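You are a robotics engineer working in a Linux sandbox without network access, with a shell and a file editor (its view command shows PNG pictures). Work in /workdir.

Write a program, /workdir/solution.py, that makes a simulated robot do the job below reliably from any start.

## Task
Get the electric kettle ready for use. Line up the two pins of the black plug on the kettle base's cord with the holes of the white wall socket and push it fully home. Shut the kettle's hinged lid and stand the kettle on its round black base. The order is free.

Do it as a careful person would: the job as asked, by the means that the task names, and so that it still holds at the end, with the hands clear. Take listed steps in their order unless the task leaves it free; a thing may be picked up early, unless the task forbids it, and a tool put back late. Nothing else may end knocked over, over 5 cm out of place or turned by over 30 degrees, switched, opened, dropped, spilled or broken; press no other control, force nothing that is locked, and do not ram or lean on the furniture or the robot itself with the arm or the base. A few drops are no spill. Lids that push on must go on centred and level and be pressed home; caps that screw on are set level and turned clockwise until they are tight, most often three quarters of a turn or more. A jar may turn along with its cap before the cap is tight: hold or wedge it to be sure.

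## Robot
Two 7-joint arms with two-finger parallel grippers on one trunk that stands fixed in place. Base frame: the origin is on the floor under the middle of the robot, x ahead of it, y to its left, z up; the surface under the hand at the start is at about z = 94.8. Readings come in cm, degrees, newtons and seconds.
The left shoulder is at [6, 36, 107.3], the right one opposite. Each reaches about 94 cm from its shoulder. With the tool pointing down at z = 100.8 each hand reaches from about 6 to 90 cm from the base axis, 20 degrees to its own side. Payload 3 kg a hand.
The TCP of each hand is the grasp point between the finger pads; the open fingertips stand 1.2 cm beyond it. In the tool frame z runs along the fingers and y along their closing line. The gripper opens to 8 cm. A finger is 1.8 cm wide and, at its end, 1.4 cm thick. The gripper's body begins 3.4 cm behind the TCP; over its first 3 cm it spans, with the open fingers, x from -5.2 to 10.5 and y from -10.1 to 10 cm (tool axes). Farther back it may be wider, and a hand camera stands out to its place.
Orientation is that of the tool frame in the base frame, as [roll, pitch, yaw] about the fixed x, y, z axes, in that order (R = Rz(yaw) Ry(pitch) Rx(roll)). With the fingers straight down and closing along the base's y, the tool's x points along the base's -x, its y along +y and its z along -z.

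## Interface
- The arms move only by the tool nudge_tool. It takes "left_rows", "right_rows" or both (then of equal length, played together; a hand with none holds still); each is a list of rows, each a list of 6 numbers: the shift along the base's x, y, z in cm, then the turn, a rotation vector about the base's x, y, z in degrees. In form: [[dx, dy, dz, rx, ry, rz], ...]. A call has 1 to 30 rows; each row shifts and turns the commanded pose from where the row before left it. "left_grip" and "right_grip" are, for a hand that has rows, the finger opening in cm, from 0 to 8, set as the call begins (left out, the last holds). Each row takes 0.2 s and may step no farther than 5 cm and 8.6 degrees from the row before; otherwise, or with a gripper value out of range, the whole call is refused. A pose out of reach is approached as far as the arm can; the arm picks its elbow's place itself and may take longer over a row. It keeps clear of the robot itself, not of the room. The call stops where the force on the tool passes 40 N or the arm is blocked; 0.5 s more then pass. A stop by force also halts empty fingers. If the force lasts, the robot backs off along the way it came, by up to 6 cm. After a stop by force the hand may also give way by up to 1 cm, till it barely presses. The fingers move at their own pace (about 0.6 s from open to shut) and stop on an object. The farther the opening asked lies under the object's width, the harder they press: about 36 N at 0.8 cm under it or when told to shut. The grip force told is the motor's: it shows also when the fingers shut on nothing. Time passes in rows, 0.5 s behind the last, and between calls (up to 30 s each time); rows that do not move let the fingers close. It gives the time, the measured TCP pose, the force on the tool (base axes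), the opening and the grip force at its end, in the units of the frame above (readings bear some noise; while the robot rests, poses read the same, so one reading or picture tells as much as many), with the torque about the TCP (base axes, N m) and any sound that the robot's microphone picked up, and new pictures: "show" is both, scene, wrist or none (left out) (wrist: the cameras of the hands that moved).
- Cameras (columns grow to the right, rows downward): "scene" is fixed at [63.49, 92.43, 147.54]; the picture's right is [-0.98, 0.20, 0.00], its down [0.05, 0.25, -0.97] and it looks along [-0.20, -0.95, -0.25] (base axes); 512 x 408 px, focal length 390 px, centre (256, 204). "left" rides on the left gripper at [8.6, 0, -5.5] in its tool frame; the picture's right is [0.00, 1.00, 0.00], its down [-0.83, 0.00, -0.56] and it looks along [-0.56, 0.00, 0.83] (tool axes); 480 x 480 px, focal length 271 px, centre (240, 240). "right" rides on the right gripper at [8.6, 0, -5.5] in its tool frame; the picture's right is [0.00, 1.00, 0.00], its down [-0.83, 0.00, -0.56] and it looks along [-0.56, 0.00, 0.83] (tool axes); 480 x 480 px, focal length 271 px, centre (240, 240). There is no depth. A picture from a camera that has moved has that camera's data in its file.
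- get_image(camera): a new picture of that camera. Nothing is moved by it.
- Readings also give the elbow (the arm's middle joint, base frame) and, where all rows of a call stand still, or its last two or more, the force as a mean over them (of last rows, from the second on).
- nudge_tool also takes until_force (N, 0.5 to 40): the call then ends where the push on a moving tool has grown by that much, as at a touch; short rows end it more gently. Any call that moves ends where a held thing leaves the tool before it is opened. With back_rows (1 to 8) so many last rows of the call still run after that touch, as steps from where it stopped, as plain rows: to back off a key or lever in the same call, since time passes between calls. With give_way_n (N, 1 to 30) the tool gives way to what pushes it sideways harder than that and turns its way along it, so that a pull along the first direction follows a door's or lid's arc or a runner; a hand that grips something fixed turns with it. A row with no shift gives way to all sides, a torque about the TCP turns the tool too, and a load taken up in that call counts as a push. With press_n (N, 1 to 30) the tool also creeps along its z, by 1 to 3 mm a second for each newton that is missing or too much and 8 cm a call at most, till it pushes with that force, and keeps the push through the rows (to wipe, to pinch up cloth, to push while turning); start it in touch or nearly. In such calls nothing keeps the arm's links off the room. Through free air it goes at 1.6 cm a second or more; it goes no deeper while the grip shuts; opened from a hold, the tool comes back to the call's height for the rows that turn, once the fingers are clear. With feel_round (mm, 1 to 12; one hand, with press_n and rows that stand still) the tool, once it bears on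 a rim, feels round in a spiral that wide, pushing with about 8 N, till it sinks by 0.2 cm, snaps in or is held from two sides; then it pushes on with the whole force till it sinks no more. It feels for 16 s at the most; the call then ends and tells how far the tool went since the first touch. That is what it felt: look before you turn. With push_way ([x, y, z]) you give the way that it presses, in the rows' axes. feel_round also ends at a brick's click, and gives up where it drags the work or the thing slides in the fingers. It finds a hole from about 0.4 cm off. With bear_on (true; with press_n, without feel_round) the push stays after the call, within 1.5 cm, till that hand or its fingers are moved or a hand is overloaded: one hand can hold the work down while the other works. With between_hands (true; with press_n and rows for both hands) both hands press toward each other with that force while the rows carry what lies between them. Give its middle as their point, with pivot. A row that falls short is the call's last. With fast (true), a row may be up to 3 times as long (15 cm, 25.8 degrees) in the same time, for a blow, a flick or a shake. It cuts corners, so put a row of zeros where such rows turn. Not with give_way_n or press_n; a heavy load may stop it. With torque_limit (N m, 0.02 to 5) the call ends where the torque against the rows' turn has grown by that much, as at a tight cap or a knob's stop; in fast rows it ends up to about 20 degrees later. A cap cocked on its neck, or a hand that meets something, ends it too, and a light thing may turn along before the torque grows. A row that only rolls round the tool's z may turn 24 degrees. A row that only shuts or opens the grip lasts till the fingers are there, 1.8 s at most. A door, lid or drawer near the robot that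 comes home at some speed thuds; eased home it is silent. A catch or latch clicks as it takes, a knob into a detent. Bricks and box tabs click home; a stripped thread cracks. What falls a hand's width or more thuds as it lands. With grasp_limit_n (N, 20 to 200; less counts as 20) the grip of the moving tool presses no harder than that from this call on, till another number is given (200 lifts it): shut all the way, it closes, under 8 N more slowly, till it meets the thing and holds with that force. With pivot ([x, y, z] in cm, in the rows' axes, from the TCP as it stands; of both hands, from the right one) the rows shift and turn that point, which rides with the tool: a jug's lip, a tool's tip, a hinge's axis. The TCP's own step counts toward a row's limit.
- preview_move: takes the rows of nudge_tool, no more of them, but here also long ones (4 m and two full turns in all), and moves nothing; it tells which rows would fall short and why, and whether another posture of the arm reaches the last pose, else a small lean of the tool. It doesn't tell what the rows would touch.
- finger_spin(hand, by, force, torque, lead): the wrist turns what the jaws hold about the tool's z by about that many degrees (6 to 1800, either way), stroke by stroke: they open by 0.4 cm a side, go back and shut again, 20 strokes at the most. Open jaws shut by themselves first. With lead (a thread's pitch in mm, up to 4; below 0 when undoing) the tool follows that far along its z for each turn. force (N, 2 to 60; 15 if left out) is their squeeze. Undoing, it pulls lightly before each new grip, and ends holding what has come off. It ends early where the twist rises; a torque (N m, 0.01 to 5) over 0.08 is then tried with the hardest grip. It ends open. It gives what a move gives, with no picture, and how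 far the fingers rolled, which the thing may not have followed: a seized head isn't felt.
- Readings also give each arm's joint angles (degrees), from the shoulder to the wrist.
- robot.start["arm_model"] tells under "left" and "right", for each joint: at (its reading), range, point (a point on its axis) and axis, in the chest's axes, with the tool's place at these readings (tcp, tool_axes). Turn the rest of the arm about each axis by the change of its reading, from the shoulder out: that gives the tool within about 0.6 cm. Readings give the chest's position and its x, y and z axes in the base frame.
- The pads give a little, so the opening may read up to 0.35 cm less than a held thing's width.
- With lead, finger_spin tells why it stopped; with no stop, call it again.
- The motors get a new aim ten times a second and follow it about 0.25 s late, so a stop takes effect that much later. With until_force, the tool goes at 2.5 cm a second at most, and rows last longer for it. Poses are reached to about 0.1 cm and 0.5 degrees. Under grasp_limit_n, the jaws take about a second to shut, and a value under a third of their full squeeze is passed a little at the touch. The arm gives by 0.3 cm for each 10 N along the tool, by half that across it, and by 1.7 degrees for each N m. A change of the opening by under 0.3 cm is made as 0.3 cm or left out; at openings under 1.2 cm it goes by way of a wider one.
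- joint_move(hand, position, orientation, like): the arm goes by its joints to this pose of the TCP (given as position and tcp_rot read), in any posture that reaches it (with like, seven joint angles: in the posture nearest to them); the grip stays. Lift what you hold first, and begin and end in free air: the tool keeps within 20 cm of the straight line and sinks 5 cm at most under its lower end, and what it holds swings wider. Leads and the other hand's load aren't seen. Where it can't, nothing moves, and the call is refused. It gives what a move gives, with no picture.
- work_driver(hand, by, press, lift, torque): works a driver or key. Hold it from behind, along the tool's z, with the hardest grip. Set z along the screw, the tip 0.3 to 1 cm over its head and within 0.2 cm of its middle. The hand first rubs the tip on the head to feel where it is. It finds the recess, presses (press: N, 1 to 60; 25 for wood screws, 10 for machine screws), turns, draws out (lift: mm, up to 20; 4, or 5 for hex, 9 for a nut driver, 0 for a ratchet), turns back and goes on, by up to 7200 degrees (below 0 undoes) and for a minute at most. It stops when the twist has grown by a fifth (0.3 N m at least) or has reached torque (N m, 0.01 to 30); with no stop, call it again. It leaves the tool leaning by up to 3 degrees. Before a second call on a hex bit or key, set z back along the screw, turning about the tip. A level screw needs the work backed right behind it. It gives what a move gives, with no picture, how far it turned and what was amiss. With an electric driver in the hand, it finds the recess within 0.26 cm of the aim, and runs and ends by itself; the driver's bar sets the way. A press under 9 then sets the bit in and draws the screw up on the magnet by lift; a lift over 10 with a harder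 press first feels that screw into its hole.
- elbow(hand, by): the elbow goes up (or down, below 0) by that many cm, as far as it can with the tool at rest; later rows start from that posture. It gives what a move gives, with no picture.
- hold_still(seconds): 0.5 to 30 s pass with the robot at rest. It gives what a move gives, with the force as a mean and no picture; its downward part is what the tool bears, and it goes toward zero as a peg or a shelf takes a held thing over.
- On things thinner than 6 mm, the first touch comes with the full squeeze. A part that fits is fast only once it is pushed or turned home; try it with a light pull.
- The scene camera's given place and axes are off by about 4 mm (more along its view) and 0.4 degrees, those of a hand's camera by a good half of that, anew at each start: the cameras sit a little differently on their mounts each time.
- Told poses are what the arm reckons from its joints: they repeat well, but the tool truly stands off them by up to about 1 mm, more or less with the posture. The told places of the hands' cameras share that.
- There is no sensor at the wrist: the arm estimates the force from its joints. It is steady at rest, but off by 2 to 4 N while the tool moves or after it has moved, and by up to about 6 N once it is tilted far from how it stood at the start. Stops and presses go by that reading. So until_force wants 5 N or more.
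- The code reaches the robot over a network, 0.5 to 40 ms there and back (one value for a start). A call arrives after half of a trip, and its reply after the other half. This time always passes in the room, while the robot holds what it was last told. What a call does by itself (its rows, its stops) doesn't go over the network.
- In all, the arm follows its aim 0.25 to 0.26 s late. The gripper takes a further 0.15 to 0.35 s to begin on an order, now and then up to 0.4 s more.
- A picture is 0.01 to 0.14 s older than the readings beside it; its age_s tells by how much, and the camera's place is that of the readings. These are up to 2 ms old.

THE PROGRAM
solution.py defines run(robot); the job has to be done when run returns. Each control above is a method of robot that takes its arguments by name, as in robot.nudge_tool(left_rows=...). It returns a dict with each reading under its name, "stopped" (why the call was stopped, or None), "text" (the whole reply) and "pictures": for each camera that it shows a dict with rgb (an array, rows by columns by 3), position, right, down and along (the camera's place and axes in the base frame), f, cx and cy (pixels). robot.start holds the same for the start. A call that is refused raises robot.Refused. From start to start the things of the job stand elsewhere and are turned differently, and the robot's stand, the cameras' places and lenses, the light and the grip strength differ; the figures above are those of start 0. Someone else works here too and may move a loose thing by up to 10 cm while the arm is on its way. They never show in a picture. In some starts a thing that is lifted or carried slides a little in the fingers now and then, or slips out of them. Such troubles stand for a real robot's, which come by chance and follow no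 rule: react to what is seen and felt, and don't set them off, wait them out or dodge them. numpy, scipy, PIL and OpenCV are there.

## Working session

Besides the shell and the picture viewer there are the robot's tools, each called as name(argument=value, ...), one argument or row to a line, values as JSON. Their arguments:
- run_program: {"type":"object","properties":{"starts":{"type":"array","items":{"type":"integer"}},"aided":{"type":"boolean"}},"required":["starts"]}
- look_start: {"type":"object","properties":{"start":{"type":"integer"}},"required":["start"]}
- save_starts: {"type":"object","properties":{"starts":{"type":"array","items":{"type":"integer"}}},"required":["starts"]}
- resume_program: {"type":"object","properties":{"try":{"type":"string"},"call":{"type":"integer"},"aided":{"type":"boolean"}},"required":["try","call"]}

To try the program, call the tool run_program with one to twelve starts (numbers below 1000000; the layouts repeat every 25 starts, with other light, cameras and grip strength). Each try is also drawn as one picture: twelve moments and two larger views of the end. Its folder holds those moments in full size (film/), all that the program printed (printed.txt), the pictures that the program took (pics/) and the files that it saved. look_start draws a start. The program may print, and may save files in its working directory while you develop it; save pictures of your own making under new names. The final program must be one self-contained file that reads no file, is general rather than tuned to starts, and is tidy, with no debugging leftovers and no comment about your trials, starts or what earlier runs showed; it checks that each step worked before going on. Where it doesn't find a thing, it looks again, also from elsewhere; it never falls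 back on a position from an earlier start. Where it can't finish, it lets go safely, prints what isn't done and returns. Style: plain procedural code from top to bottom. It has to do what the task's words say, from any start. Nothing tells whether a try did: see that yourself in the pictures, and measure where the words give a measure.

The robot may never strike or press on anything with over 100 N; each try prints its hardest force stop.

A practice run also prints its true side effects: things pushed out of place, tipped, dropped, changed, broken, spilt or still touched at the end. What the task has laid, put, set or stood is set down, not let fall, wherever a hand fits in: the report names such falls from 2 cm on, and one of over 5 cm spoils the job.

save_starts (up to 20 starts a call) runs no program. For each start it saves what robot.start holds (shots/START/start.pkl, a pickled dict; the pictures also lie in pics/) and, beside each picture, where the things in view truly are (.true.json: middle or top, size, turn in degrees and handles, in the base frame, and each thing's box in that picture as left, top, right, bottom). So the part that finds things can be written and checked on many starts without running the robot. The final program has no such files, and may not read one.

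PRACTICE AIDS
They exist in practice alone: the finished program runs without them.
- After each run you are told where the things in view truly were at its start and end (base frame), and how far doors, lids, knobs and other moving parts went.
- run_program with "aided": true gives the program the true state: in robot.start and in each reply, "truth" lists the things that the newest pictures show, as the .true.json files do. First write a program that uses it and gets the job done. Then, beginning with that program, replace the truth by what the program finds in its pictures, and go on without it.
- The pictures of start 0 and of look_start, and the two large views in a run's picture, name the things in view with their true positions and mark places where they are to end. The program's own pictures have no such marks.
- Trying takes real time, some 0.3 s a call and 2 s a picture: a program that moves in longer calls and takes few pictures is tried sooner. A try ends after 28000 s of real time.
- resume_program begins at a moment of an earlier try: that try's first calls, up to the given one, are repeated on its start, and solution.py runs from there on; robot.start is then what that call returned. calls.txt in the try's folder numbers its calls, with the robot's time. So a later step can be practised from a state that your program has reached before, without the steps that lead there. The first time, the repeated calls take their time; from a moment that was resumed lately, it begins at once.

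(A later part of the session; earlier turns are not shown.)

```bash
cd /workdir && ls && ls runs | tail -15 && wc -l src/*.py && cat src/e_job.py
```

```text
L.sh
P.sh
a1.py
a2.py
build.sh
cal.py
cal2.py
cal3.py
cal4.py
cal5.py
cal6.py
cal7.py
cal8.py
common.py
dbg.py
ed.py
fake.py
final.py
force.py
kin.py
lg.sh
lib.py
mkpl.py
old
pics
pl.sh
plan0.py
rs.sh
runs
shots
sm.sh
solution.py
src
start0
t1.py
t10.py
t2.py
t3.py
t4.py
t5.py
t6.py
t7.py
t8.py
t9.py
tb.py
tk.py
tp.py
tp2.py
tp3.py
tp4.py
tp5.py
tp6.py
v
vd.py
031_start422
031_start423
031_start424
032_start424
033_start404
033_start419
033_start424
034_start500
034_start508
034_start519
034_start520
034_start524
034_start545
034_start549
034_start574
  100 src/a_head.py
  293 src/b_arm.py
  308 src/c2_shapes.py
  166 src/c_look.py
  427 src/e_job.py
   14 src/x_init.py
   36 src/y_check.py
   48 src/z_debug.py
 1392 total
# ---------------------------------------------------------------- the lid

def on_kettle(out, up):
    """The point that lies so far from the kettle's axis toward its handle, and so far over its foot."""
    return KNOWN["kettle"][0] + KNOWN["kettle"][1] @ [out, 0, up]


def come_to_kettle(robot, options, opening):
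    """Bring a hand to the first pose of the best option, and make sure that the kettle is still there."""
    hand, poses, posture, _ = cheapest(options, at_kettle=True)
    if hand is None:
        raise Trouble("the kettle is out of reach")
    travel(robot, hand, posture)
    check_kettle(robot, hand)
    rest(robot, hand, 1, grip=opening)
    return hand, poses


def touch_lid(robot, spots, force):
    """Lead the shut fingertips, pointing down, through spots (out, up) on the kettle."""
    yaw = azimuth_of(KNOWN["kettle"][1][:, 0])
    options = [(hand, [(on_kettle(*spot), frame(-Z, heading(yaw + roll))) for spot in spots], abs(roll) / 30)
               for roll in (0, 90, -90) for hand in HANDS]
    hand, poses = come_to_kettle(robot, options, 0)
    for pose in poses[1:]:
        if glide(robot, hand, *pose, step=0.5, until_force=force):
            break
    p = tool_pose(hand)[0]
    glide(robot, hand, np.append(p[:2], poses[0][0][2]))
    rest(robot, hand, 1, grip=8)


def shut_lid(robot):
    """Tip the lid over; unless its catch is heard, press on its knob."""
    KNOWN["sounds"] = ""
    find_kettle(robot)
    if KNOWN["lid open"]:
        touch_lid(robot, [(11, 37), (11, 30.5), (6.5, 30.5), (0, 29.5)], 12)
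        find_kettle(robot)
    if KNOWN["lid open"]:
        raise Trouble("the lid is still open")
    if "click" not in KNOWN["sounds"]:
        touch_lid(robot, [(-1.3, 34), (-1.3, 26), (-1.3, 23)], 10)


# ---------------------------------------------------------------- the plug

def plug_grasp(lean, back=0.0):
    """The tool's pose in the plug's frame: pads on its sides, the hand leaning away from the cord."""
    return (0.3 + 0.012 * lean + back) * Z, spin(X, -lean) @ frame(-Z, Y)


def over(grasp):
    return shifted(grasp, [-0.8, 0, 3.2])


def way_to_socket(plug, turn, pitch):
    """Poses of the plug from the counter to just before the socket."""
    socket = KNOWN["socket"]
    start, middle = plug[0] + [-0.7, 0, 2.5], socket + [-15, 2, -1.5]
    slant = turn_between(spin(Z, -90 - turn), plug[1])
    poses = []
    for k in np.linspace(0, 1, max(4, int(abs(turn) / 20), int(norm(middle - start) / 4)) + 2):
        R = spin(Y, -pitch * k) @ spin(Z, turn * k) @ spin(slant, 1 - k) @ spin(Z, -90 - turn)
        poses.append((start + k * (middle - start), R))
    return poses + between(poses[-1], (socket - 5 * X, SEATED), turn=9)


def plugging_options(plug):
    """Ways to take the plug by its sides and bring it to the socket. One that leans over is pinched askew."""
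    yaw, _, roll = Rot.from_matrix(plug[1]).as_euler("ZXY", degrees=True)
    short, skew, options = wrap(-90 - yaw), np.clip(roll, -24, 24) - roll, []
    taken = plug[0], plug[1] @ spin(Y, skew)
    for lean in (10, 12, 9, 11, 8, 16, 22, 30, 5, 2):
        for turn in (short, short + 360):
            if -80 < turn < 300 and abs(roll) < 68:
                way = [taken] + way_to_socket(taken, turn, 25 + lean)
                way += between(way[-1], (KNOWN["socket"] - 5 * X, SEATED @ spin(Y, skew)), turn=9) if skew else []
                way.append(shifted(way[-1], (2.7 if skew else 4.2) * X))
                poses = [compose(pose, plug_grasp(lean, abs(skew) / 130)) for pose in way]
                options.append(("right", [over(poses[0])] + poses, abs(lean - 12)))
    return options


def shifting_options(plug, hemmed_in):
    """Ways to pinch the plug as it lies and to set it down, pins downward, where it is easier to grasp."""
    p, R = plug
    by_ends = int(abs(R[2, 0]) + (0.3 if hemmed_in else -0.2) > abs(R[2, 1]))
    axis, nearer = unit(R[:, by_ends] * [1, 1, 0]), unit(ARMS["right"]["point"][0] - p)
    turn = np.clip(angle_about(axis, R[:, 2], Z), -80, 80)
    if hemmed_in:
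        to_lane = (KNOWN["socket"] + [-20, 2, 0] - p) * [1, 1, 0]
        twist, shift = 0, to_lane * min(1, 10 / norm(to_lane)) - 4 * R[:, 2]
    else:
        twist, shift = np.clip(angle_about(Z, R[:, 2] + 0.2 * R[:, 1], nearer), -50, 50), 5 * nearer
    away = (p + shift - KNOWN["base"])[:2]
    place = np.append(KNOWN["base"][:2] + max(14, norm(away)) * unit(away), COUNTER + 3.6)
    way = through([plug, shifted(plug, 2 * Z), (place, spin(Z, twist) @ spin(axis, turn) @ R)])
    options = []
    for lean in (0, 15, -15, 30, -30, 50, -50):
        for side in (1, -1):
            tool = spin(axis, lean - turn / 2) @ frame(-Z, side * np.cross(axis, Z))
            grasp = p - (1.9 if by_ends else 0.5) * tool[:, 2], tool
            held = compose(invert(plug), grasp)
            options.append(("right", [over(grasp)] + [compose(pose, held) for pose in way], abs(lean)))
    return options


def pick_plug(robot, plug, poses, posture):
    """Pinch the plug; gives False if something beside it keeps the fingers off."""
    hand = "right"
    across = np.abs(poses[1][1][:, 1] @ plug[1])
    width = 2 * across @ (PLUG_HALF - 0.15) + 0.3
    travel(robot, hand, posture)
    check_plug(robot, hand, plug)
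    for room in (0.9, 0.3):
        rest(robot, hand, 1, grip=width + room)
        if reach(robot, hand, shifted(poses[1], 1.2 * (Z - poses[1][1][:, 2]))) and reach(robot, hand, poses[1]):
            take(robot, hand, "plug", [width, 2 * PLUG_HALF[np.argmax(across)]])
            return True
        glide(robot, hand, *poses[0])
    return False


def grasp_plug(robot):
    """Get the plug between the fingers, moving it aside first if need be; gives the tool's poses to the socket."""
    for _ in range(3):
        plug = find_plug(robot)
        _, poses, posture, _ = cheapest(plugging_options(plug))
        if poses and pick_plug(robot, plug, poses, posture):
            return poses[2:]
        _, poses, posture, _ = cheapest(shifting_options(plug, hemmed_in=bool(poses)))
        if not poses:
            break
        if pick_plug(robot, plug, poses, posture):
            follow(robot, "right", poses[2:])
            back_off(robot)
    raise Trouble("the plug cannot be grasped as it lies")


def push_home(robot, hand):
    """Push toward the wall in small steps, till the plug snaps in or the push is firm."""
    for _ in range(25):
        push = -reading(hand, "force")[0]
        if "snap" in KNOWN["sounds"] or push > 34:
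            break
        nudge(robot, hand, [[0.12, 0, 0, 0, 0, 0]] * (2 if push < 24 else 1) + [[0] * 6] * 2)
    print("pushed", KNOWN["sounds"], reading(hand, "force"))
    nudge(robot, hand, [[-0.25, 0, 0, 0, 0, 0]] * 2)


def rock_plug(robot, hand, pitches):
    """Ease off a jammed plug and tip it about the mouths of the holes; their walls straighten it in the fingers."""
    rows = [[-0.2, 0, 0, 0, 0, 0]] * 2 + [[0, 0, 0, 0, pitch / 4, 0] for pitch in np.repeat(pitches, 4)]
    nudge(robot, hand, rows + [[0] * 6] * 2, pivot=(KNOWN["socket"] - tool_pose(hand)[0]).tolist())


def square_up(robot, hand, centre, skew):
    """While the holes hold the pins, turn the loosened fingers round the plug till they lie flat on its sides."""
    p, R = tool_pose(hand)
    for opening, shares in ((reading(hand, "grip_width") - 0.15, (0.2, 0.4, 0.6)), (3.65, (0.7, 0.85, 1))):
        rest(robot, hand, 1, grip=opening)
        turns = [(centre + 0.7 * k * X, spin(Z, -k * skew)) for k in shares]
        follow(robot, hand, [compose(turn, (p - centre, R)) for turn in turns])
    take(robot, hand, "plug", [PLUG_WIDTH])


def insert_plug(robot, held):
    """Line the pins up with the holes by sight and push them in."""
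    hand, socket = "right", KNOWN["socket"]
    askew = reading(hand, "grip_width") > PLUG_WIDTH + 0.2
    for gap in (4.6, 3.6):
        held, socket = plug_before_socket(robot, hand, held, socket)
        ready = compose((socket - gap * X, SEATED), invert(held))
        way = between(tool_pose(hand), ready, turn=3)
        follow(robot, hand, way + [shifted(ready, (gap - 1.2 - askew) * X)], count=len(way) - 1)
        glide(robot, hand, *ready, step=0.5)
    glide(robot, hand, ready[0] + 1.5 * X, step=0.15, until_force=12)
    print("went", tool_pose(hand)[0] - ready[0], reading(hand, "force"))
    if tool_pose(hand)[0][0] - ready[0][0] < 1.1:
        print("FEEL", rest(robot, hand, 5, press_n=15, feel_round=4, push_way=X.tolist())["text"][:300])
    if tool_pose(hand)[0][0] - ready[0][0] < 1.0:
        raise Trouble("the pins did not go into the holes")
    if askew:
        square_up(robot, hand, compose(tool_pose(hand), held)[0], azimuth_of(ready[1][:, 1]) + 90)
    push_home(robot, hand)
    for pitches in ([-4], [8, -4], [8, -4]):
        if "snap" not in KNOWN["sounds"]:
            rock_plug(robot, hand, pitches)
            push_home(robot, hand)


def press_plug(robot):
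    """Press on the back of the plug in the socket with the shut fingertips."""
    hand = "right"
    options = [(hand, [(KNOWN["socket"] - out * X, SEATED @ plug_grasp(lean)[1]) for out in (10, 6, 3)], lean)
               for lean in (8, 12, 16, 22)]
    _, poses, posture, _ = cheapest(options)
    if poses is None:
        raise Trouble("the socket is out of reach")
    travel(robot, hand, posture)
    rest(robot, hand, 1, grip=0)
    glide(robot, hand, *poses[1], step=0.5, until_force=10)
    push_home(robot, hand)
    glide(robot, hand, *poses[0])
    rest(robot, hand, 1, grip=8)


def fetch_plug(robot):
    """Take the plug from the counter to the socket; if it does not go in, take it back."""
    hand = "right"
    poses = grasp_plug(robot)
    follow(robot, hand, poses[:-1])
    try:
        insert_plug(robot, compose(invert(poses[-2]), (KNOWN["socket"] - 5 * X, SEATED)))
    except Trouble:
        if KNOWN["held"]:
            glide(robot, hand, tool_pose(hand)[0] - 2 * X, step=0.5)
            follow(robot, hand, between(tool_pose(hand), poses[-3], turn=3) + poses[-4:0:-1])
        raise
    release(robot, hand, 8)
    glide(robot, hand, tool_pose(hand)[0] - 6 * X + Z)


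def plug_in(robot):
    KNOWN["sounds"] = ""
    if KNOWN["socket"] is None:
        survey(robot)
        fetch_plug(robot)
    elif plug_gap(robot) > 2:
        fetch_plug(robot)
    if "snap" not in KNOWN["sounds"] and plug_gap(robot) < 2:
        press_plug(robot)
    if plug_gap(robot) > (0.8 if "snap" in KNOWN["sounds"] else 0.4):
        raise Trouble("the plug is not home")


# ---------------------------------------------------------------- the kettle

def standing(x, y, z, yaw):
    return np.array([x, y, z]), spin(Z, yaw)


def braced_option(stations):
    poses = [compose(pose, BRACED) for pose in through(stations)]
    return "right", [shifted(poses[0], 2 * Z - 8 * poses[0][1][:, 2])] + poses, 0


def carrying_options():
    """Ways to carry the kettle low down to the base: along the counter's front, in, and across short of the cord."""
    kettle, base, (wall, lane, _) = KNOWN["kettle"], KNOWN["base"], KNOWN["socket"]
    (x, y, z), yaw = kettle[0], azimuth_of(kettle[1][:, 0])
    low, high, corner = COUNTER + 2.4, base[2] + 2.3, min(wall - 20, base[0] - 4)
    start, options = [kettle], []
    if abs(wrap(yaw + LEVER_AZIMUTH)) < 75 and x > 31:
        # Drawn out before it is lifted, the switch lever cannot catch under anything.
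        x = max(30, x - 4)
        start.append(standing(x, y, z + 0.8, yaw))
    for lane_yaw in (-70, -100):
        stations = [standing(x, y, z + 2.4, yaw)]
        if x < corner - 20 and abs(y - lane) > 3:
            stations.append(standing(x if abs(y - lane) < 12 else 34, lane, low, lane_yaw))
        for back, height, turned in ((20, low, -120), (15, high, -130), (0, high, -160)):
            if x < corner - back - 2:
                stations.append(standing(corner - back, lane, height, turned))
            elif height == high:
                stations[0] = standing(x, y, max(high, z + 2), yaw)
        stations += [standing(corner + 2, 0.85 * base[1] + 0.15 * lane, high, -170),
                     standing(base[0], base[1], high, -170), standing(*base, -170)]
        options.append(braced_option(start + stations))
    return options


def clearing_options():
    """Ways to take the kettle from the base back to the open counter."""
    kettle, base = KNOWN["kettle"], KNOWN["base"]
    lifted = standing(*kettle[0][:2], max(base[2], kettle[0][2]) + 2.3, azimuth_of(kettle[1][:, 0]))
    places = [standing(base[0] - 25, KNOWN["socket"][1], lifted[0][2], yaw) for yaw in (-130, -160, -100, 170)]
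    return [braced_option([kettle, lifted, place, shifted(place, -3 * Z)]) for place in places]


def take_kettle(robot, options):
    hand, poses = come_to_kettle(robot, options, 6)
    if not reach(robot, hand, poses[1]):
        raise Trouble("something is in the fingers' way")
    take(robot, hand, "kettle", [HANDLE_WIDTH])
    return hand, poses


def turn_kettle(robot):
    """Slide the kettle round on the counter till its handle faces the right arm."""
    kettle = KNOWN["kettle"]
    (x, y, z), yaw = kettle[0], azimuth_of(kettle[1][:, 0])
    options = []
    for end in (-75, 285):
        stations = [standing(np.clip(x, 29, 33), np.clip(y, -5, 12), z + 0.2, a) for a in np.linspace(yaw, end, 4)]
        poses = [compose(pose, PINCHED) for pose in through([kettle] + stations)]
        options += [(hand, [shifted(poses[0], 10 * Z)] + poses, 0) for hand in HANDS]
    hand, poses = take_kettle(robot, options)
    try:
        follow(robot, hand, poses[2:], at_kettle=True)
        glide(robot, hand, tool_pose(hand)[0] - 0.2 * Z)
    finally:
        KNOWN["kettle"] = compose(tool_pose(hand), invert(PINCHED))
    release(robot, hand, 8)
    glide(robot, hand, tool_pose(hand)[0] + 10 * Z)


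def lead_kettle(robot, hand, way):
    """Lead the held kettle along the way, upright by sight; where it catches, go back and pass higher up."""
    done, catches, grasp = 0, 0, kettle_grasp(robot, hand)
    while done < len(way):
        before, load, width = tool_pose(hand), reading(hand, "force"), reading(hand, "grip_width")
        follow(robot, hand, [compose(pose, grasp) for pose in way[done:done + 8]], at_kettle=True, count=1)
        caught = done and norm(np.maximum(reading(hand, "force") - load, [-np.inf, -np.inf, 0])) > 5.2
        if caught or catches or done % 2 or abs(reading(hand, "grip_width") - width) > 0.05:
            grasp = kettle_grasp(robot, hand)
        if caught:
            print("CAUGHT", load, reading(hand, "force"))
            glide(robot, hand, *before, step=0.5)
            if catches > 1:
                raise Trouble("something is in the kettle's way")
            way, catches, grasp = [shifted(pose, 1.5 * Z) for pose in way], catches + 1, kettle_grasp(robot, hand)
            glide(robot, hand, *compose(way[done - 1], grasp), step=0.5)
        else:
            done += 1


def carry_kettle(robot, options):
    """Carry the kettle by its handle and set it down; if it does not get there, take it back."""
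    hand, poses = take_kettle(robot, options)
    way = [compose(pose, invert(BRACED)) for pose in poses[2:-1]]
    try:
        glide(robot, hand, *poses[2], step=0.5)
        lead_kettle(robot, hand, way)
        glide(robot, hand, *compose(shifted(way[-1], -0.8 * Z), kettle_grasp(robot, hand)), step=0.5)
        set_down(robot, hand)
    except Trouble:
        if KNOWN["held"]:
            nearest = np.argmin([norm(p - tool_pose(hand)[0]) for p, _ in poses[2:-1]])
            lead_kettle(robot, hand, way[max(nearest - 1, 0)::-1])
        raise
    finally:
        KNOWN["kettle"] = compose(tool_pose(hand), invert(BRACED))
    release(robot, hand, 8)
    p, R = tool_pose(hand)
    glide(robot, hand, p - 9 * R[:, 2])


def kettle_seated(robot):
    views = look(robot, "right", KNOWN["base"] + 8 * Z, 34, [(165, 30), (200, 55), (235, 32), (150, 50), (215, 40)], 3)
    if len(views) < 2:
        raise Trouble("the kettle is not to be seen")
    score, pose, seen = kettle_in(views, KNOWN["base"], (12, 12))
    print("seated", score, pose[0] - KNOWN["base"], tilt_of(pose[1]), match(seen, OPEN_LID, *pose, 0.4))
    if score > 0.4:
        note_kettle(pose, seen)
    return score > 0.4 and norm(pose[0] - KNOWN["base"]) < 0.9 and tilt_of(pose[1]) < 1.8


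def stand_kettle(robot):
    if KNOWN["base"] is None:
        raise Trouble("the base has not been found")
    if norm(KNOWN["kettle"][0] - KNOWN["base"]) < 21:
        if kettle_seated(robot):
            return
        find_kettle(robot)
        carry_kettle(robot, clearing_options())
    find_base(robot)
    find_kettle(robot)
    if cheapest(carrying_options(), at_kettle=True)[0] is None:
        turn_kettle(robot)
        find_kettle(robot)
    carry_kettle(robot, carrying_options())
    if not kettle_seated(robot):
        raise Trouble("the kettle does not sit on its base")


# ---------------------------------------------------------------- the job

def keep_lid_shut(robot):
    if KNOWN["lid open"]:
        shut_lid(robot)


def stand_back(robot):
    """Take the hand well clear, on the side away from the kettle, and see that the plug is still in."""
    if KNOWN["socket"] is None:
        raise Trouble("the socket has not been found")
    side = np.sign(KNOWN["base"][1] - KNOWN["socket"][1])
    directions = [(180 + side * off, up) for off, up in ((35, 35), (20, 30), (10, 45), (25, 50), (5, 55))]
    if plug_gap(robot, 42, directions) > 1:
        raise Trouble("the plug is not to be seen in the socket")


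def attempt(robot, step, tries):
    """Do a step, starting over after any trouble; gives the last trouble if it never worked."""
    for _ in range(tries):
        try:
            step(robot)
            return None
        except (Trouble, robot.Refused) as trouble:
            reason = str(trouble)
            print("TROUBLE", step.__name__, reason)
        with contextlib.suppress(robot.Refused):
            back_off(robot)
    return reason


def run(robot):
    warnings.filterwarnings("ignore", "Gimbal lock")
    KNOWN.update({"reading": robot.start, "sounds": "", "hand": HANDS[0], "held": None, "doubted": None,
                  "socket": None, "base": None, "lid open": True})
    MOUNTS.clear()
    for hand in HANDS:
        ARMS[hand] = build_arm(robot.start, hand)
        measure_mount(prepare(robot.start["pictures"][hand], hand, True), hand)
    spot_kettle([prepare(picture, camera) for camera, picture in robot.start["pictures"].items()])
    for step, aim in ((put_hands_aside, "making room"),
                      (shut_lid, "shutting the lid"),
                      (plug_in, "plugging in"),
                      (stand_kettle, "standing the kettle on its base"),
                      (keep_lid_shut, "keeping the lid shut"),
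                      (stand_back, "keeping the plug in")):
        reason = attempt(robot, step, 5)
        if reason:
            print("Not done: %s (%s)." % (aim, reason))
```

```bash
cd /workdir && cat src/a_head.py src/b_arm.py
```

```text
"""Get the electric kettle ready: shut its lid, plug in its base, stand it on the base.

Lengths are in cm, angles in degrees, forces in N; places are in the robot's base frame.
A pose is a pair (position, rotation matrix).
"""
import contextlib
import warnings

import cv2
import numpy as np
from numpy.linalg import norm
from scipy import ndimage
from scipy.spatial.distance import cdist
from scipy.spatial.transform import Rotation as Rot

X, Y, Z = np.eye(3)
COUNTER = 94.8
HANDS = ("right", "left")

ARMS = {}   # the model of each arm
KNOWN = {}  # the newest reading, the hand at work, what it holds, and where things were last seen


class Trouble(Exception):
    """A step has not worked."""


# ---------------------------------------------------------------- geometry

def unit(v):
    v = np.asarray(v, float)
    return v / norm(v, axis=-1, keepdims=True)


def spin(axis, degrees):
    """Rotation matrices about one axis, for one angle or many."""
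    return Rot.from_rotvec(np.multiply.outer(degrees, axis), degrees=True).as_matrix()


def apply(R, v):
    return (R @ np.asarray(v)[..., None])[..., 0]


def heading(azimuth, elevation=0.0):
    a, e = np.broadcast_arrays(np.radians(azimuth), np.radians(elevation))
    return np.stack([np.cos(a) * np.cos(e), np.sin(a) * np.cos(e), np.sin(e)], -1)


def azimuth_of(v):
    return np.degrees(np.arctan2(v[1], v[0]))


def wrap(degrees):
    return (degrees + 180) % 360 - 180


def frame(z, x):
    """Axes with this z, and with x as near to the given one as can be."""
    z = unit(z)
    x = unit(x - z * (x @ z))
    return np.stack([x, np.cross(z, x), z], 1)


def turn_between(R0, R1):
    return Rot.from_matrix(R1 @ R0.T).as_rotvec(degrees=True)


def angle_about(axis, a, b):
    """The turn about axis that takes a toward b."""
    return np.degrees(np.arctan2(np.cross(a, b) @ axis, np.sum(a * b, -1) - (a @ axis) * (b @ axis)))


def compose(a, b):
    return a[0] + a[1] @ b[0], a[1] @ b[1]


def invert(a):
    return -a[1].T @ a[0], a[1].T


def shifted(pose, by):
    return pose[0] + by, pose[1]


def tilt_of(R):
    return np.degrees(np.arccos(min(1, R[2, 2])))


def between(start, end, shift=5.0, turn=15.0):
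    """Evenly spaced poses after start, up to and with end."""
    way, twist = end[0] - start[0], turn_between(start[1], end[1])
    count = int(max(norm(way) / shift, norm(twist) / turn)) + 1
    return [(start[0] + k * way, spin(twist, k) @ start[1]) for k in np.arange(1, count + 1) / count]


def through(stations):
    """Closely spaced poses from the first station to the last."""
    return stations[:1] + [pose for a, b in zip(stations, stations[1:]) for pose in between(a, b)]


# ---------------------------------------------------------------- arm model and planning

def build_arm(start, hand):
    """Joint axes in the base frame, and balls (link, centre, radius) that cover the arm."""
    model = start["arm_model"][hand]
    chest = np.array(start["chest position"])
    point = np.array(model["point"]) + chest
    axis = np.array([unit(a) for a in model["axis"]])
    tcp = np.array(model["tcp"]) + chest
    tool = Rot.from_euler("xyz", start[hand + "_tcp_rot"], degrees=True).as_matrix()
    wrist = point[4]
    fore = axis[4] * np.sign(axis[4] @ (wrist - point[3]))
    balls = [(3, point[0] + k * (point[2] - point[0]), 6.5) for k in (0.4, 0.65, 0.9)]
    balls += [(3, point[3] + k * axis[3], 6.0) for k in (-6, 0, 6)]
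    balls += [(4, wrist - k * fore, 6.0) for k in (34, 28, 22)]
    balls += [(5, wrist - k * fore + s * axis[5], r) for k, s, r in
              ((17, 5, 4.5), (12, 8.5, 3.5), (6, 9, 3.5), (0, 8, 5.0), (0, 3.5, 5.2), (0, -1, 5.2))]
    balls += [(6, tcp - k * tool[:, 2], 5.0) for k in (24, 19, 14)]
    balls += [(7, tcp + tool @ [0, k, -6.7], 3.4) for k in (-7.2, -3.6, 0, 3.6, 7.2)]
    balls += [(7, tcp + tool @ [9, 0, -6.5], 2.6), (7, tcp + tool @ [-3.8, 0, -6.5], 2.0)]
    balls += [(7, tcp + tool @ [0, k, -0.5], 1.7) for k in (-4, 0, 4)]
    link, centre, radius = (np.array(v) for v in zip(*balls))
    return dict(point=point, axis=axis, at=np.array(model["at"]), range=np.array(model["range"]),
                aside=np.array(start[hand + "_joint angles"]), tcp=tcp, tool=tool,
                link=link, centre=centre, radius=radius)


def forward(arm, q):
    """TCP, tool axes and ball centres for each row of joint angles."""
    q = np.atleast_2d(q)
    R, t = np.tile(np.eye(3), (len(q), 1, 1)), np.zeros((len(q), 3))
    balls = np.zeros((len(q), len(arm["link"]), 3))
    for j in range(7):
        E = spin(arm["axis"][j], q[:, j] - arm["at"][j])
        t = t + apply(R, arm["point"][j] - E @ arm["point"][j])
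        R = R @ E
        own = arm["link"] == j + 1
        balls[:, own] = apply(R[:, None], arm["centre"][own]) + t[:, None]
    return R @ arm["tcp"] + t, R @ arm["tool"], balls


def two_turns(first, second, a, b, branch):
    """Angles about two crossed axes with spin(first) spin(second) a = b, and where they exist."""
    room = np.sum(a * a, -1) - (b @ first) ** 2 - (a @ second) ** 2
    middle = (np.outer(b @ first, first) + np.outer(a @ second, second)
              + np.outer(branch * np.sqrt(np.abs(room)), np.cross(first, second)))
    return angle_about(first, middle, b), angle_about(second, a, middle), room >= 0


def postures(arm, p, R):
    """All joint angles within range that give this tool pose, the last joint in fine steps."""
    point, axis, at = arm["point"], arm["axis"], arm["at"]
    low, high = arm["range"].T
    d7 = np.arange(low[6], high[6], 1.5) - at[6]
    G = R @ arm["tool"].T @ spin(axis[6], -d7)
    flange = p + R @ arm["tool"].T @ (point[6] - arm["tcp"])
    to_shoulder = apply(G.transpose(0, 2, 1), point[0] - flange) + point[6] - point[4]
    upper, fore = point[0] - point[3], point[4] - point[3]
    cos = (upper @ upper + fore @ fore - np.sum(to_shoulder ** 2, 1)) / (2 * norm(upper) * norm(fore))
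    bent = angle_about(axis[3], upper, fore)
    d4 = np.sign(bent) * np.degrees(np.arccos(np.clip(cos, -1, 1))) - bent
    seen = spin(axis[3], -d4) @ upper - fore
    found = []
    for wrist_branch in (1, -1):
        d5, d6, real = two_turns(axis[4], axis[5], to_shoulder, seen, wrist_branch)
        A = G @ spin(axis[5], -d6) @ spin(axis[4], -d5) @ spin(axis[3], -d4)
        for shoulder_branch in (1, -1):
            d1, d2, _ = two_turns(axis[0], axis[1], np.tile(axis[2], (len(A), 1)), A @ axis[2], shoulder_branch)
            d3 = angle_about(axis[2], axis[1], spin(axis[1], -d2) @ spin(axis[0], -d1) @ A @ axis[1])
            q = (np.stack([d1, d2, d3, d4, d5, d6, d7], 1) + at - low) % 360 + low
            found.append(q[real & (np.abs(cos) < 1) & np.all((q > low + 3) & (q < high - 3), 1)])
    return np.concatenate(found)


def joints(hand):
    return np.array(KNOWN["reading"][hand + "_joint angles"])


def other_hand(hand):
    return HANDS[hand == "right"]


def clearance(hand, q, at_kettle=False):
    """Least room between the arm and the counter, the wall, the kettle and the rest of the robot."""
    arm = ARMS[hand]
    balls = forward(arm, q)[2]
    near_tool = arm["link"] >= 6
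    gap = balls[..., 2] - COUNTER - np.where(near_tool, 0, 3)
    gap[:, -3:] += 3
    if KNOWN["socket"] is not None:
        gap = np.minimum(gap, KNOWN["socket"][0] + 4 * near_tool - balls[..., 0])
    if not at_kettle:
        for out, radius, height in ((0, 8, 32 if KNOWN["lid open"] else 23), (11, 3, 19.5)):
            top = KNOWN["kettle"][0] + KNOWN["kettle"][1] @ [out, 0, height]
            side, up = norm((balls - top)[..., :2], axis=-1) - radius, balls[..., 2] - top[2]
            gap = np.minimum(gap, np.where((side > 0) & (up > 0), np.hypot(side, up), np.maximum(side, up)))
    other = ARMS[other_hand(hand)]
    others = np.vstack([forward(other, other["aside"])[2][0], other["point"][0]])
    apart = cdist(balls.reshape(-1, 3), others) - np.append(other["radius"], 12)
    gap = np.minimum(gap, apart.min(1).reshape(gap.shape) - 2)
    own = np.minimum(norm(balls - arm["point"][0], axis=-1) - 10, balls[..., 0])
    gap = np.minimum(gap, own + 50 * (arm["link"] < 5))
    return (gap - arm["radius"]).min(1)


def strain(hand, q, at_kettle=False):
    """How poor each posture is: near to things, to a joint's limit or to full stretch."""
    low, high = ARMS[hand]["range"].T
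    gap = clearance(hand, q, at_kettle)
    return (2 * np.maximum(0, 5 - gap) ** 2 + 2000 * np.maximum(0, -gap)
            + 0.1 * np.sum(np.maximum(0, 14 - np.minimum(q - low, high - q)) ** 2, 1)
            + 0.15 * np.maximum(0, 42 - q[:, 3]) ** 2 + 0.01 * np.maximum(0, np.abs(q[:, 2]) - 60) ** 2)


def plan(hand, poses, from_here=False, at_kettle=False):
    """The cost and the postures of the best way through the poses; the cost is infinite if there is none."""
    before, cost, steps = joints(hand)[None], np.zeros(1), []
    for p, R in poses:
        q = postures(ARMS[hand], p, R)
        if not len(q):
            return np.inf, None
        change = cdist(q, before, "sqeuclidean")
        total = cost + (change / 100 + np.maximum(0, change - 50 ** 2) if steps or from_here else change / 2000)
        steps.append((q, total.argmin(1)))
        before, cost = q, total.min(1) + strain(hand, q, at_kettle)
    best, path = cost.argmin(), []
    for q, came_from in reversed(steps):
        path.append(q[best])
        best = came_from[best]
    return (cost.min(), path[::-1]) if cost.min() < 1200 else (np.inf, None)


def cheapest(options, at_kettle=False):
    """Of options (hand, poses, added cost), the one that an arm follows best: hand, poses, first posture, cost."""
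    best = None, None, None, np.inf
    for hand, poses, added in options:
        if added < best[3]:
            cost, path = plan(hand, poses, at_kettle=at_kettle)
            if cost + added < best[3]:
                best = hand, poses, path[0], cost + added
    return best


def free_way(hand, goal):
    """Postures that lead through free air to the goal, by a detour if need be."""
    start = joints(hand)
    low, high = ARMS[hand]["range"].T
    spread = np.linspace(0, 50, 500)[:, None] * np.random.default_rng(0).normal(size=(500, 7))
    vias = np.clip((start + goal) / 2 + spread, low + 8, high - 8)
    k = np.linspace(0, 1, 12)[:, None, None]
    ways = np.concatenate([start + k * (vias - start), vias + k * (goal - vias)])
    gap = clearance(hand, ways.reshape(-1, 7)).reshape(ways.shape[:2])
    tcp = forward(ARMS[hand], ways.reshape(-1, 7))[0].reshape(*gap.shape, 3)
    gap = np.minimum(gap, tcp[..., 2] - COUNTER - 6)
    wanted = np.minimum(4, np.minimum(gap[0] + 0.2 * norm(tcp - tcp[0], axis=-1),
                                      gap[-1] + 0.2 * norm(tcp - tcp[-1], axis=-1)))
    lack = np.maximum(0, wanted - gap - 0.3).max(0)
    best = np.argmin(norm(vias - start, axis=1) + norm(goal - vias, axis=1) + 100 * lack)
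    if gap[:, best].min() < min(1, gap[0, 0], gap[-1, 0]) - 0.7:
        raise Trouble("the %s arm has no free way" % hand)
    way = []
    for a, b in ((start, vias[best]), (vias[best], goal)) if best else ((start, goal),):
        way += list(np.linspace(a, b, int(np.max(np.abs(b - a) / [35, 35, 35, 45, 60, 60, 100])) + 2)[1:])
    return way


# ---------------------------------------------------------------- moving

def note(reply):
    """Keep the readings and sounds of a reply, and notice if the held thing is gone."""
    KNOWN["reading"] = reply
    KNOWN["sounds"] += str(reply.get("heard") or "")
    if KNOWN["held"] and reading(KNOWN["hand"], "grip_width") < 1.5:
        thing, KNOWN["held"] = KNOWN["held"], None
        raise Trouble("the %s has slipped out of the fingers" % thing)
    return reply


def reading(hand, name):
    return np.array(KNOWN["reading"][hand + "_" + name], float)


def tool_pose(hand):
    return reading(hand, "position"), Rot.from_euler("xyz", reading(hand, "tcp_rot"), degrees=True).as_matrix()


def nudge(robot, hand, rows, grip=None, **options):
    options[hand + "_rows"] = np.asarray(rows, float).tolist()
    if grip is not None:
        options[hand + "_grip"] = float(grip)
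    return note(robot.nudge_tool(**options))


def rest(robot, hand, rows=2, **options):
    return nudge(robot, hand, np.zeros((rows, 6)), **options)


def glide(robot, hand, p, R=None, step=1.5, **options):
    """Move the tool along a straight line; gives why it was stopped, or None."""
    p0, R0 = tool_pose(hand)
    move = np.append(p - p0, np.zeros(3) if R is None else turn_between(R0, R))
    count = int(max(norm(move[:3]) / step, norm(move[3:]) / 5)) + 1
    for done in range(0, count, 30):
        stopped = nudge(robot, hand, [move / count] * min(30, count - done), **options)["stopped"]
        if stopped:
            return stopped
    return None


def take_posture(robot, hand, q, splits=2):
    """Move by the joints; a move that is refused is tried in halves."""
    p, R, _ = forward(ARMS[hand], q)
    orientation = Rot.from_matrix(R[0]).as_euler("xyz", degrees=True)
    try:
        note(robot.joint_move(hand=hand, position=p[0].tolist(), orientation=orientation.tolist(), like=q.tolist()))
    except robot.Refused:
        if not splits:
            raise
        for part in ((joints(hand) + q) / 2, q):
            take_posture(robot, hand, part, splits - 1)
    stopped = KNOWN["reading"]["stopped"]
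    if stopped and "held thing" not in stopped:
        raise Trouble(stopped)


def travel(robot, hand, goal):
    """Take the arm through free air to a posture, after putting the other one aside."""
    if KNOWN["hand"] == other_hand(hand):
        travel(robot, KNOWN["hand"], ARMS[KNOWN["hand"]]["aside"])
    KNOWN["hand"] = hand
    if np.abs(goal - joints(hand)).max() > 0.1:
        for q in free_way(hand, goal):
            take_posture(robot, hand, q)


def follow(robot, hand, poses, at_kettle=False, count=None):
    """Lead the tool from where it is through the poses, or through the first count of them."""
    path = plan(hand, poses, True, at_kettle)[1]
    if path is None:
        raise Trouble("the %s arm cannot follow the way" % hand)
    for q in path[:count]:
        take_posture(robot, hand, q)


def put_hands_aside(robot):
    """Hold each hand high up on its own side."""
    for hand in HANDS:
        shoulder = ARMS[hand]["point"][0]
        outward = heading(35 * np.sign(shoulder[1]))
        posture = cheapest([(hand, [(shoulder + 42 * outward + 32 * Z, frame(-Z, -outward))], 0)])[2]
        if posture is None:
            raise Trouble("the %s arm has no room" % hand)
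        ARMS[hand]["aside"] = posture
        travel(robot, hand, posture)


def reach(robot, hand, pose):
    """Ease the open fingers up to a thing; gives whether they got there."""
    glide(robot, hand, *pose, step=0.5, until_force=9)
    return norm(tool_pose(hand)[0] - pose[0]) < 0.6


def take(robot, hand, thing, widths):
    """Shut the fingers, and check by their opening that they hold the thing."""
    rest(robot, hand, 1, grip=0)
    if not min(widths) - 0.35 < reading(hand, "grip_width") < max(widths) + 0.35:
        raise Trouble("the %s is not between the fingers" % thing)
    KNOWN["held"] = thing


def release(robot, hand, opening):
    KNOWN["held"] = None
    rest(robot, hand, 1, grip=opening)


def set_down(robot, hand):
    """Lower the held thing till something bears it."""
    height, force = {"kettle": (14, 12), "plug": (1.5, 7)}[KNOWN["held"]]
    glide(robot, hand, np.append(tool_pose(hand)[0][:2], COUNTER + height), step=0.2, until_force=force)


def back_off(robot):
    """Set down whatever is held, let go of it and lift the hand clear."""
    hand = KNOWN["hand"]
    if KNOWN["held"]:
        with contextlib.suppress(Trouble):
            set_down(robot, hand)
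    release(robot, hand, min(8, max(4.8, reading(hand, "grip_width") + 1.2)))
    p, R = tool_pose(hand)
    if p[2] < COUNTER + 30:
        glide(robot, hand, p - 7 * R[:, 2] + 2 * Z, step=0.5, until_force=20)
```

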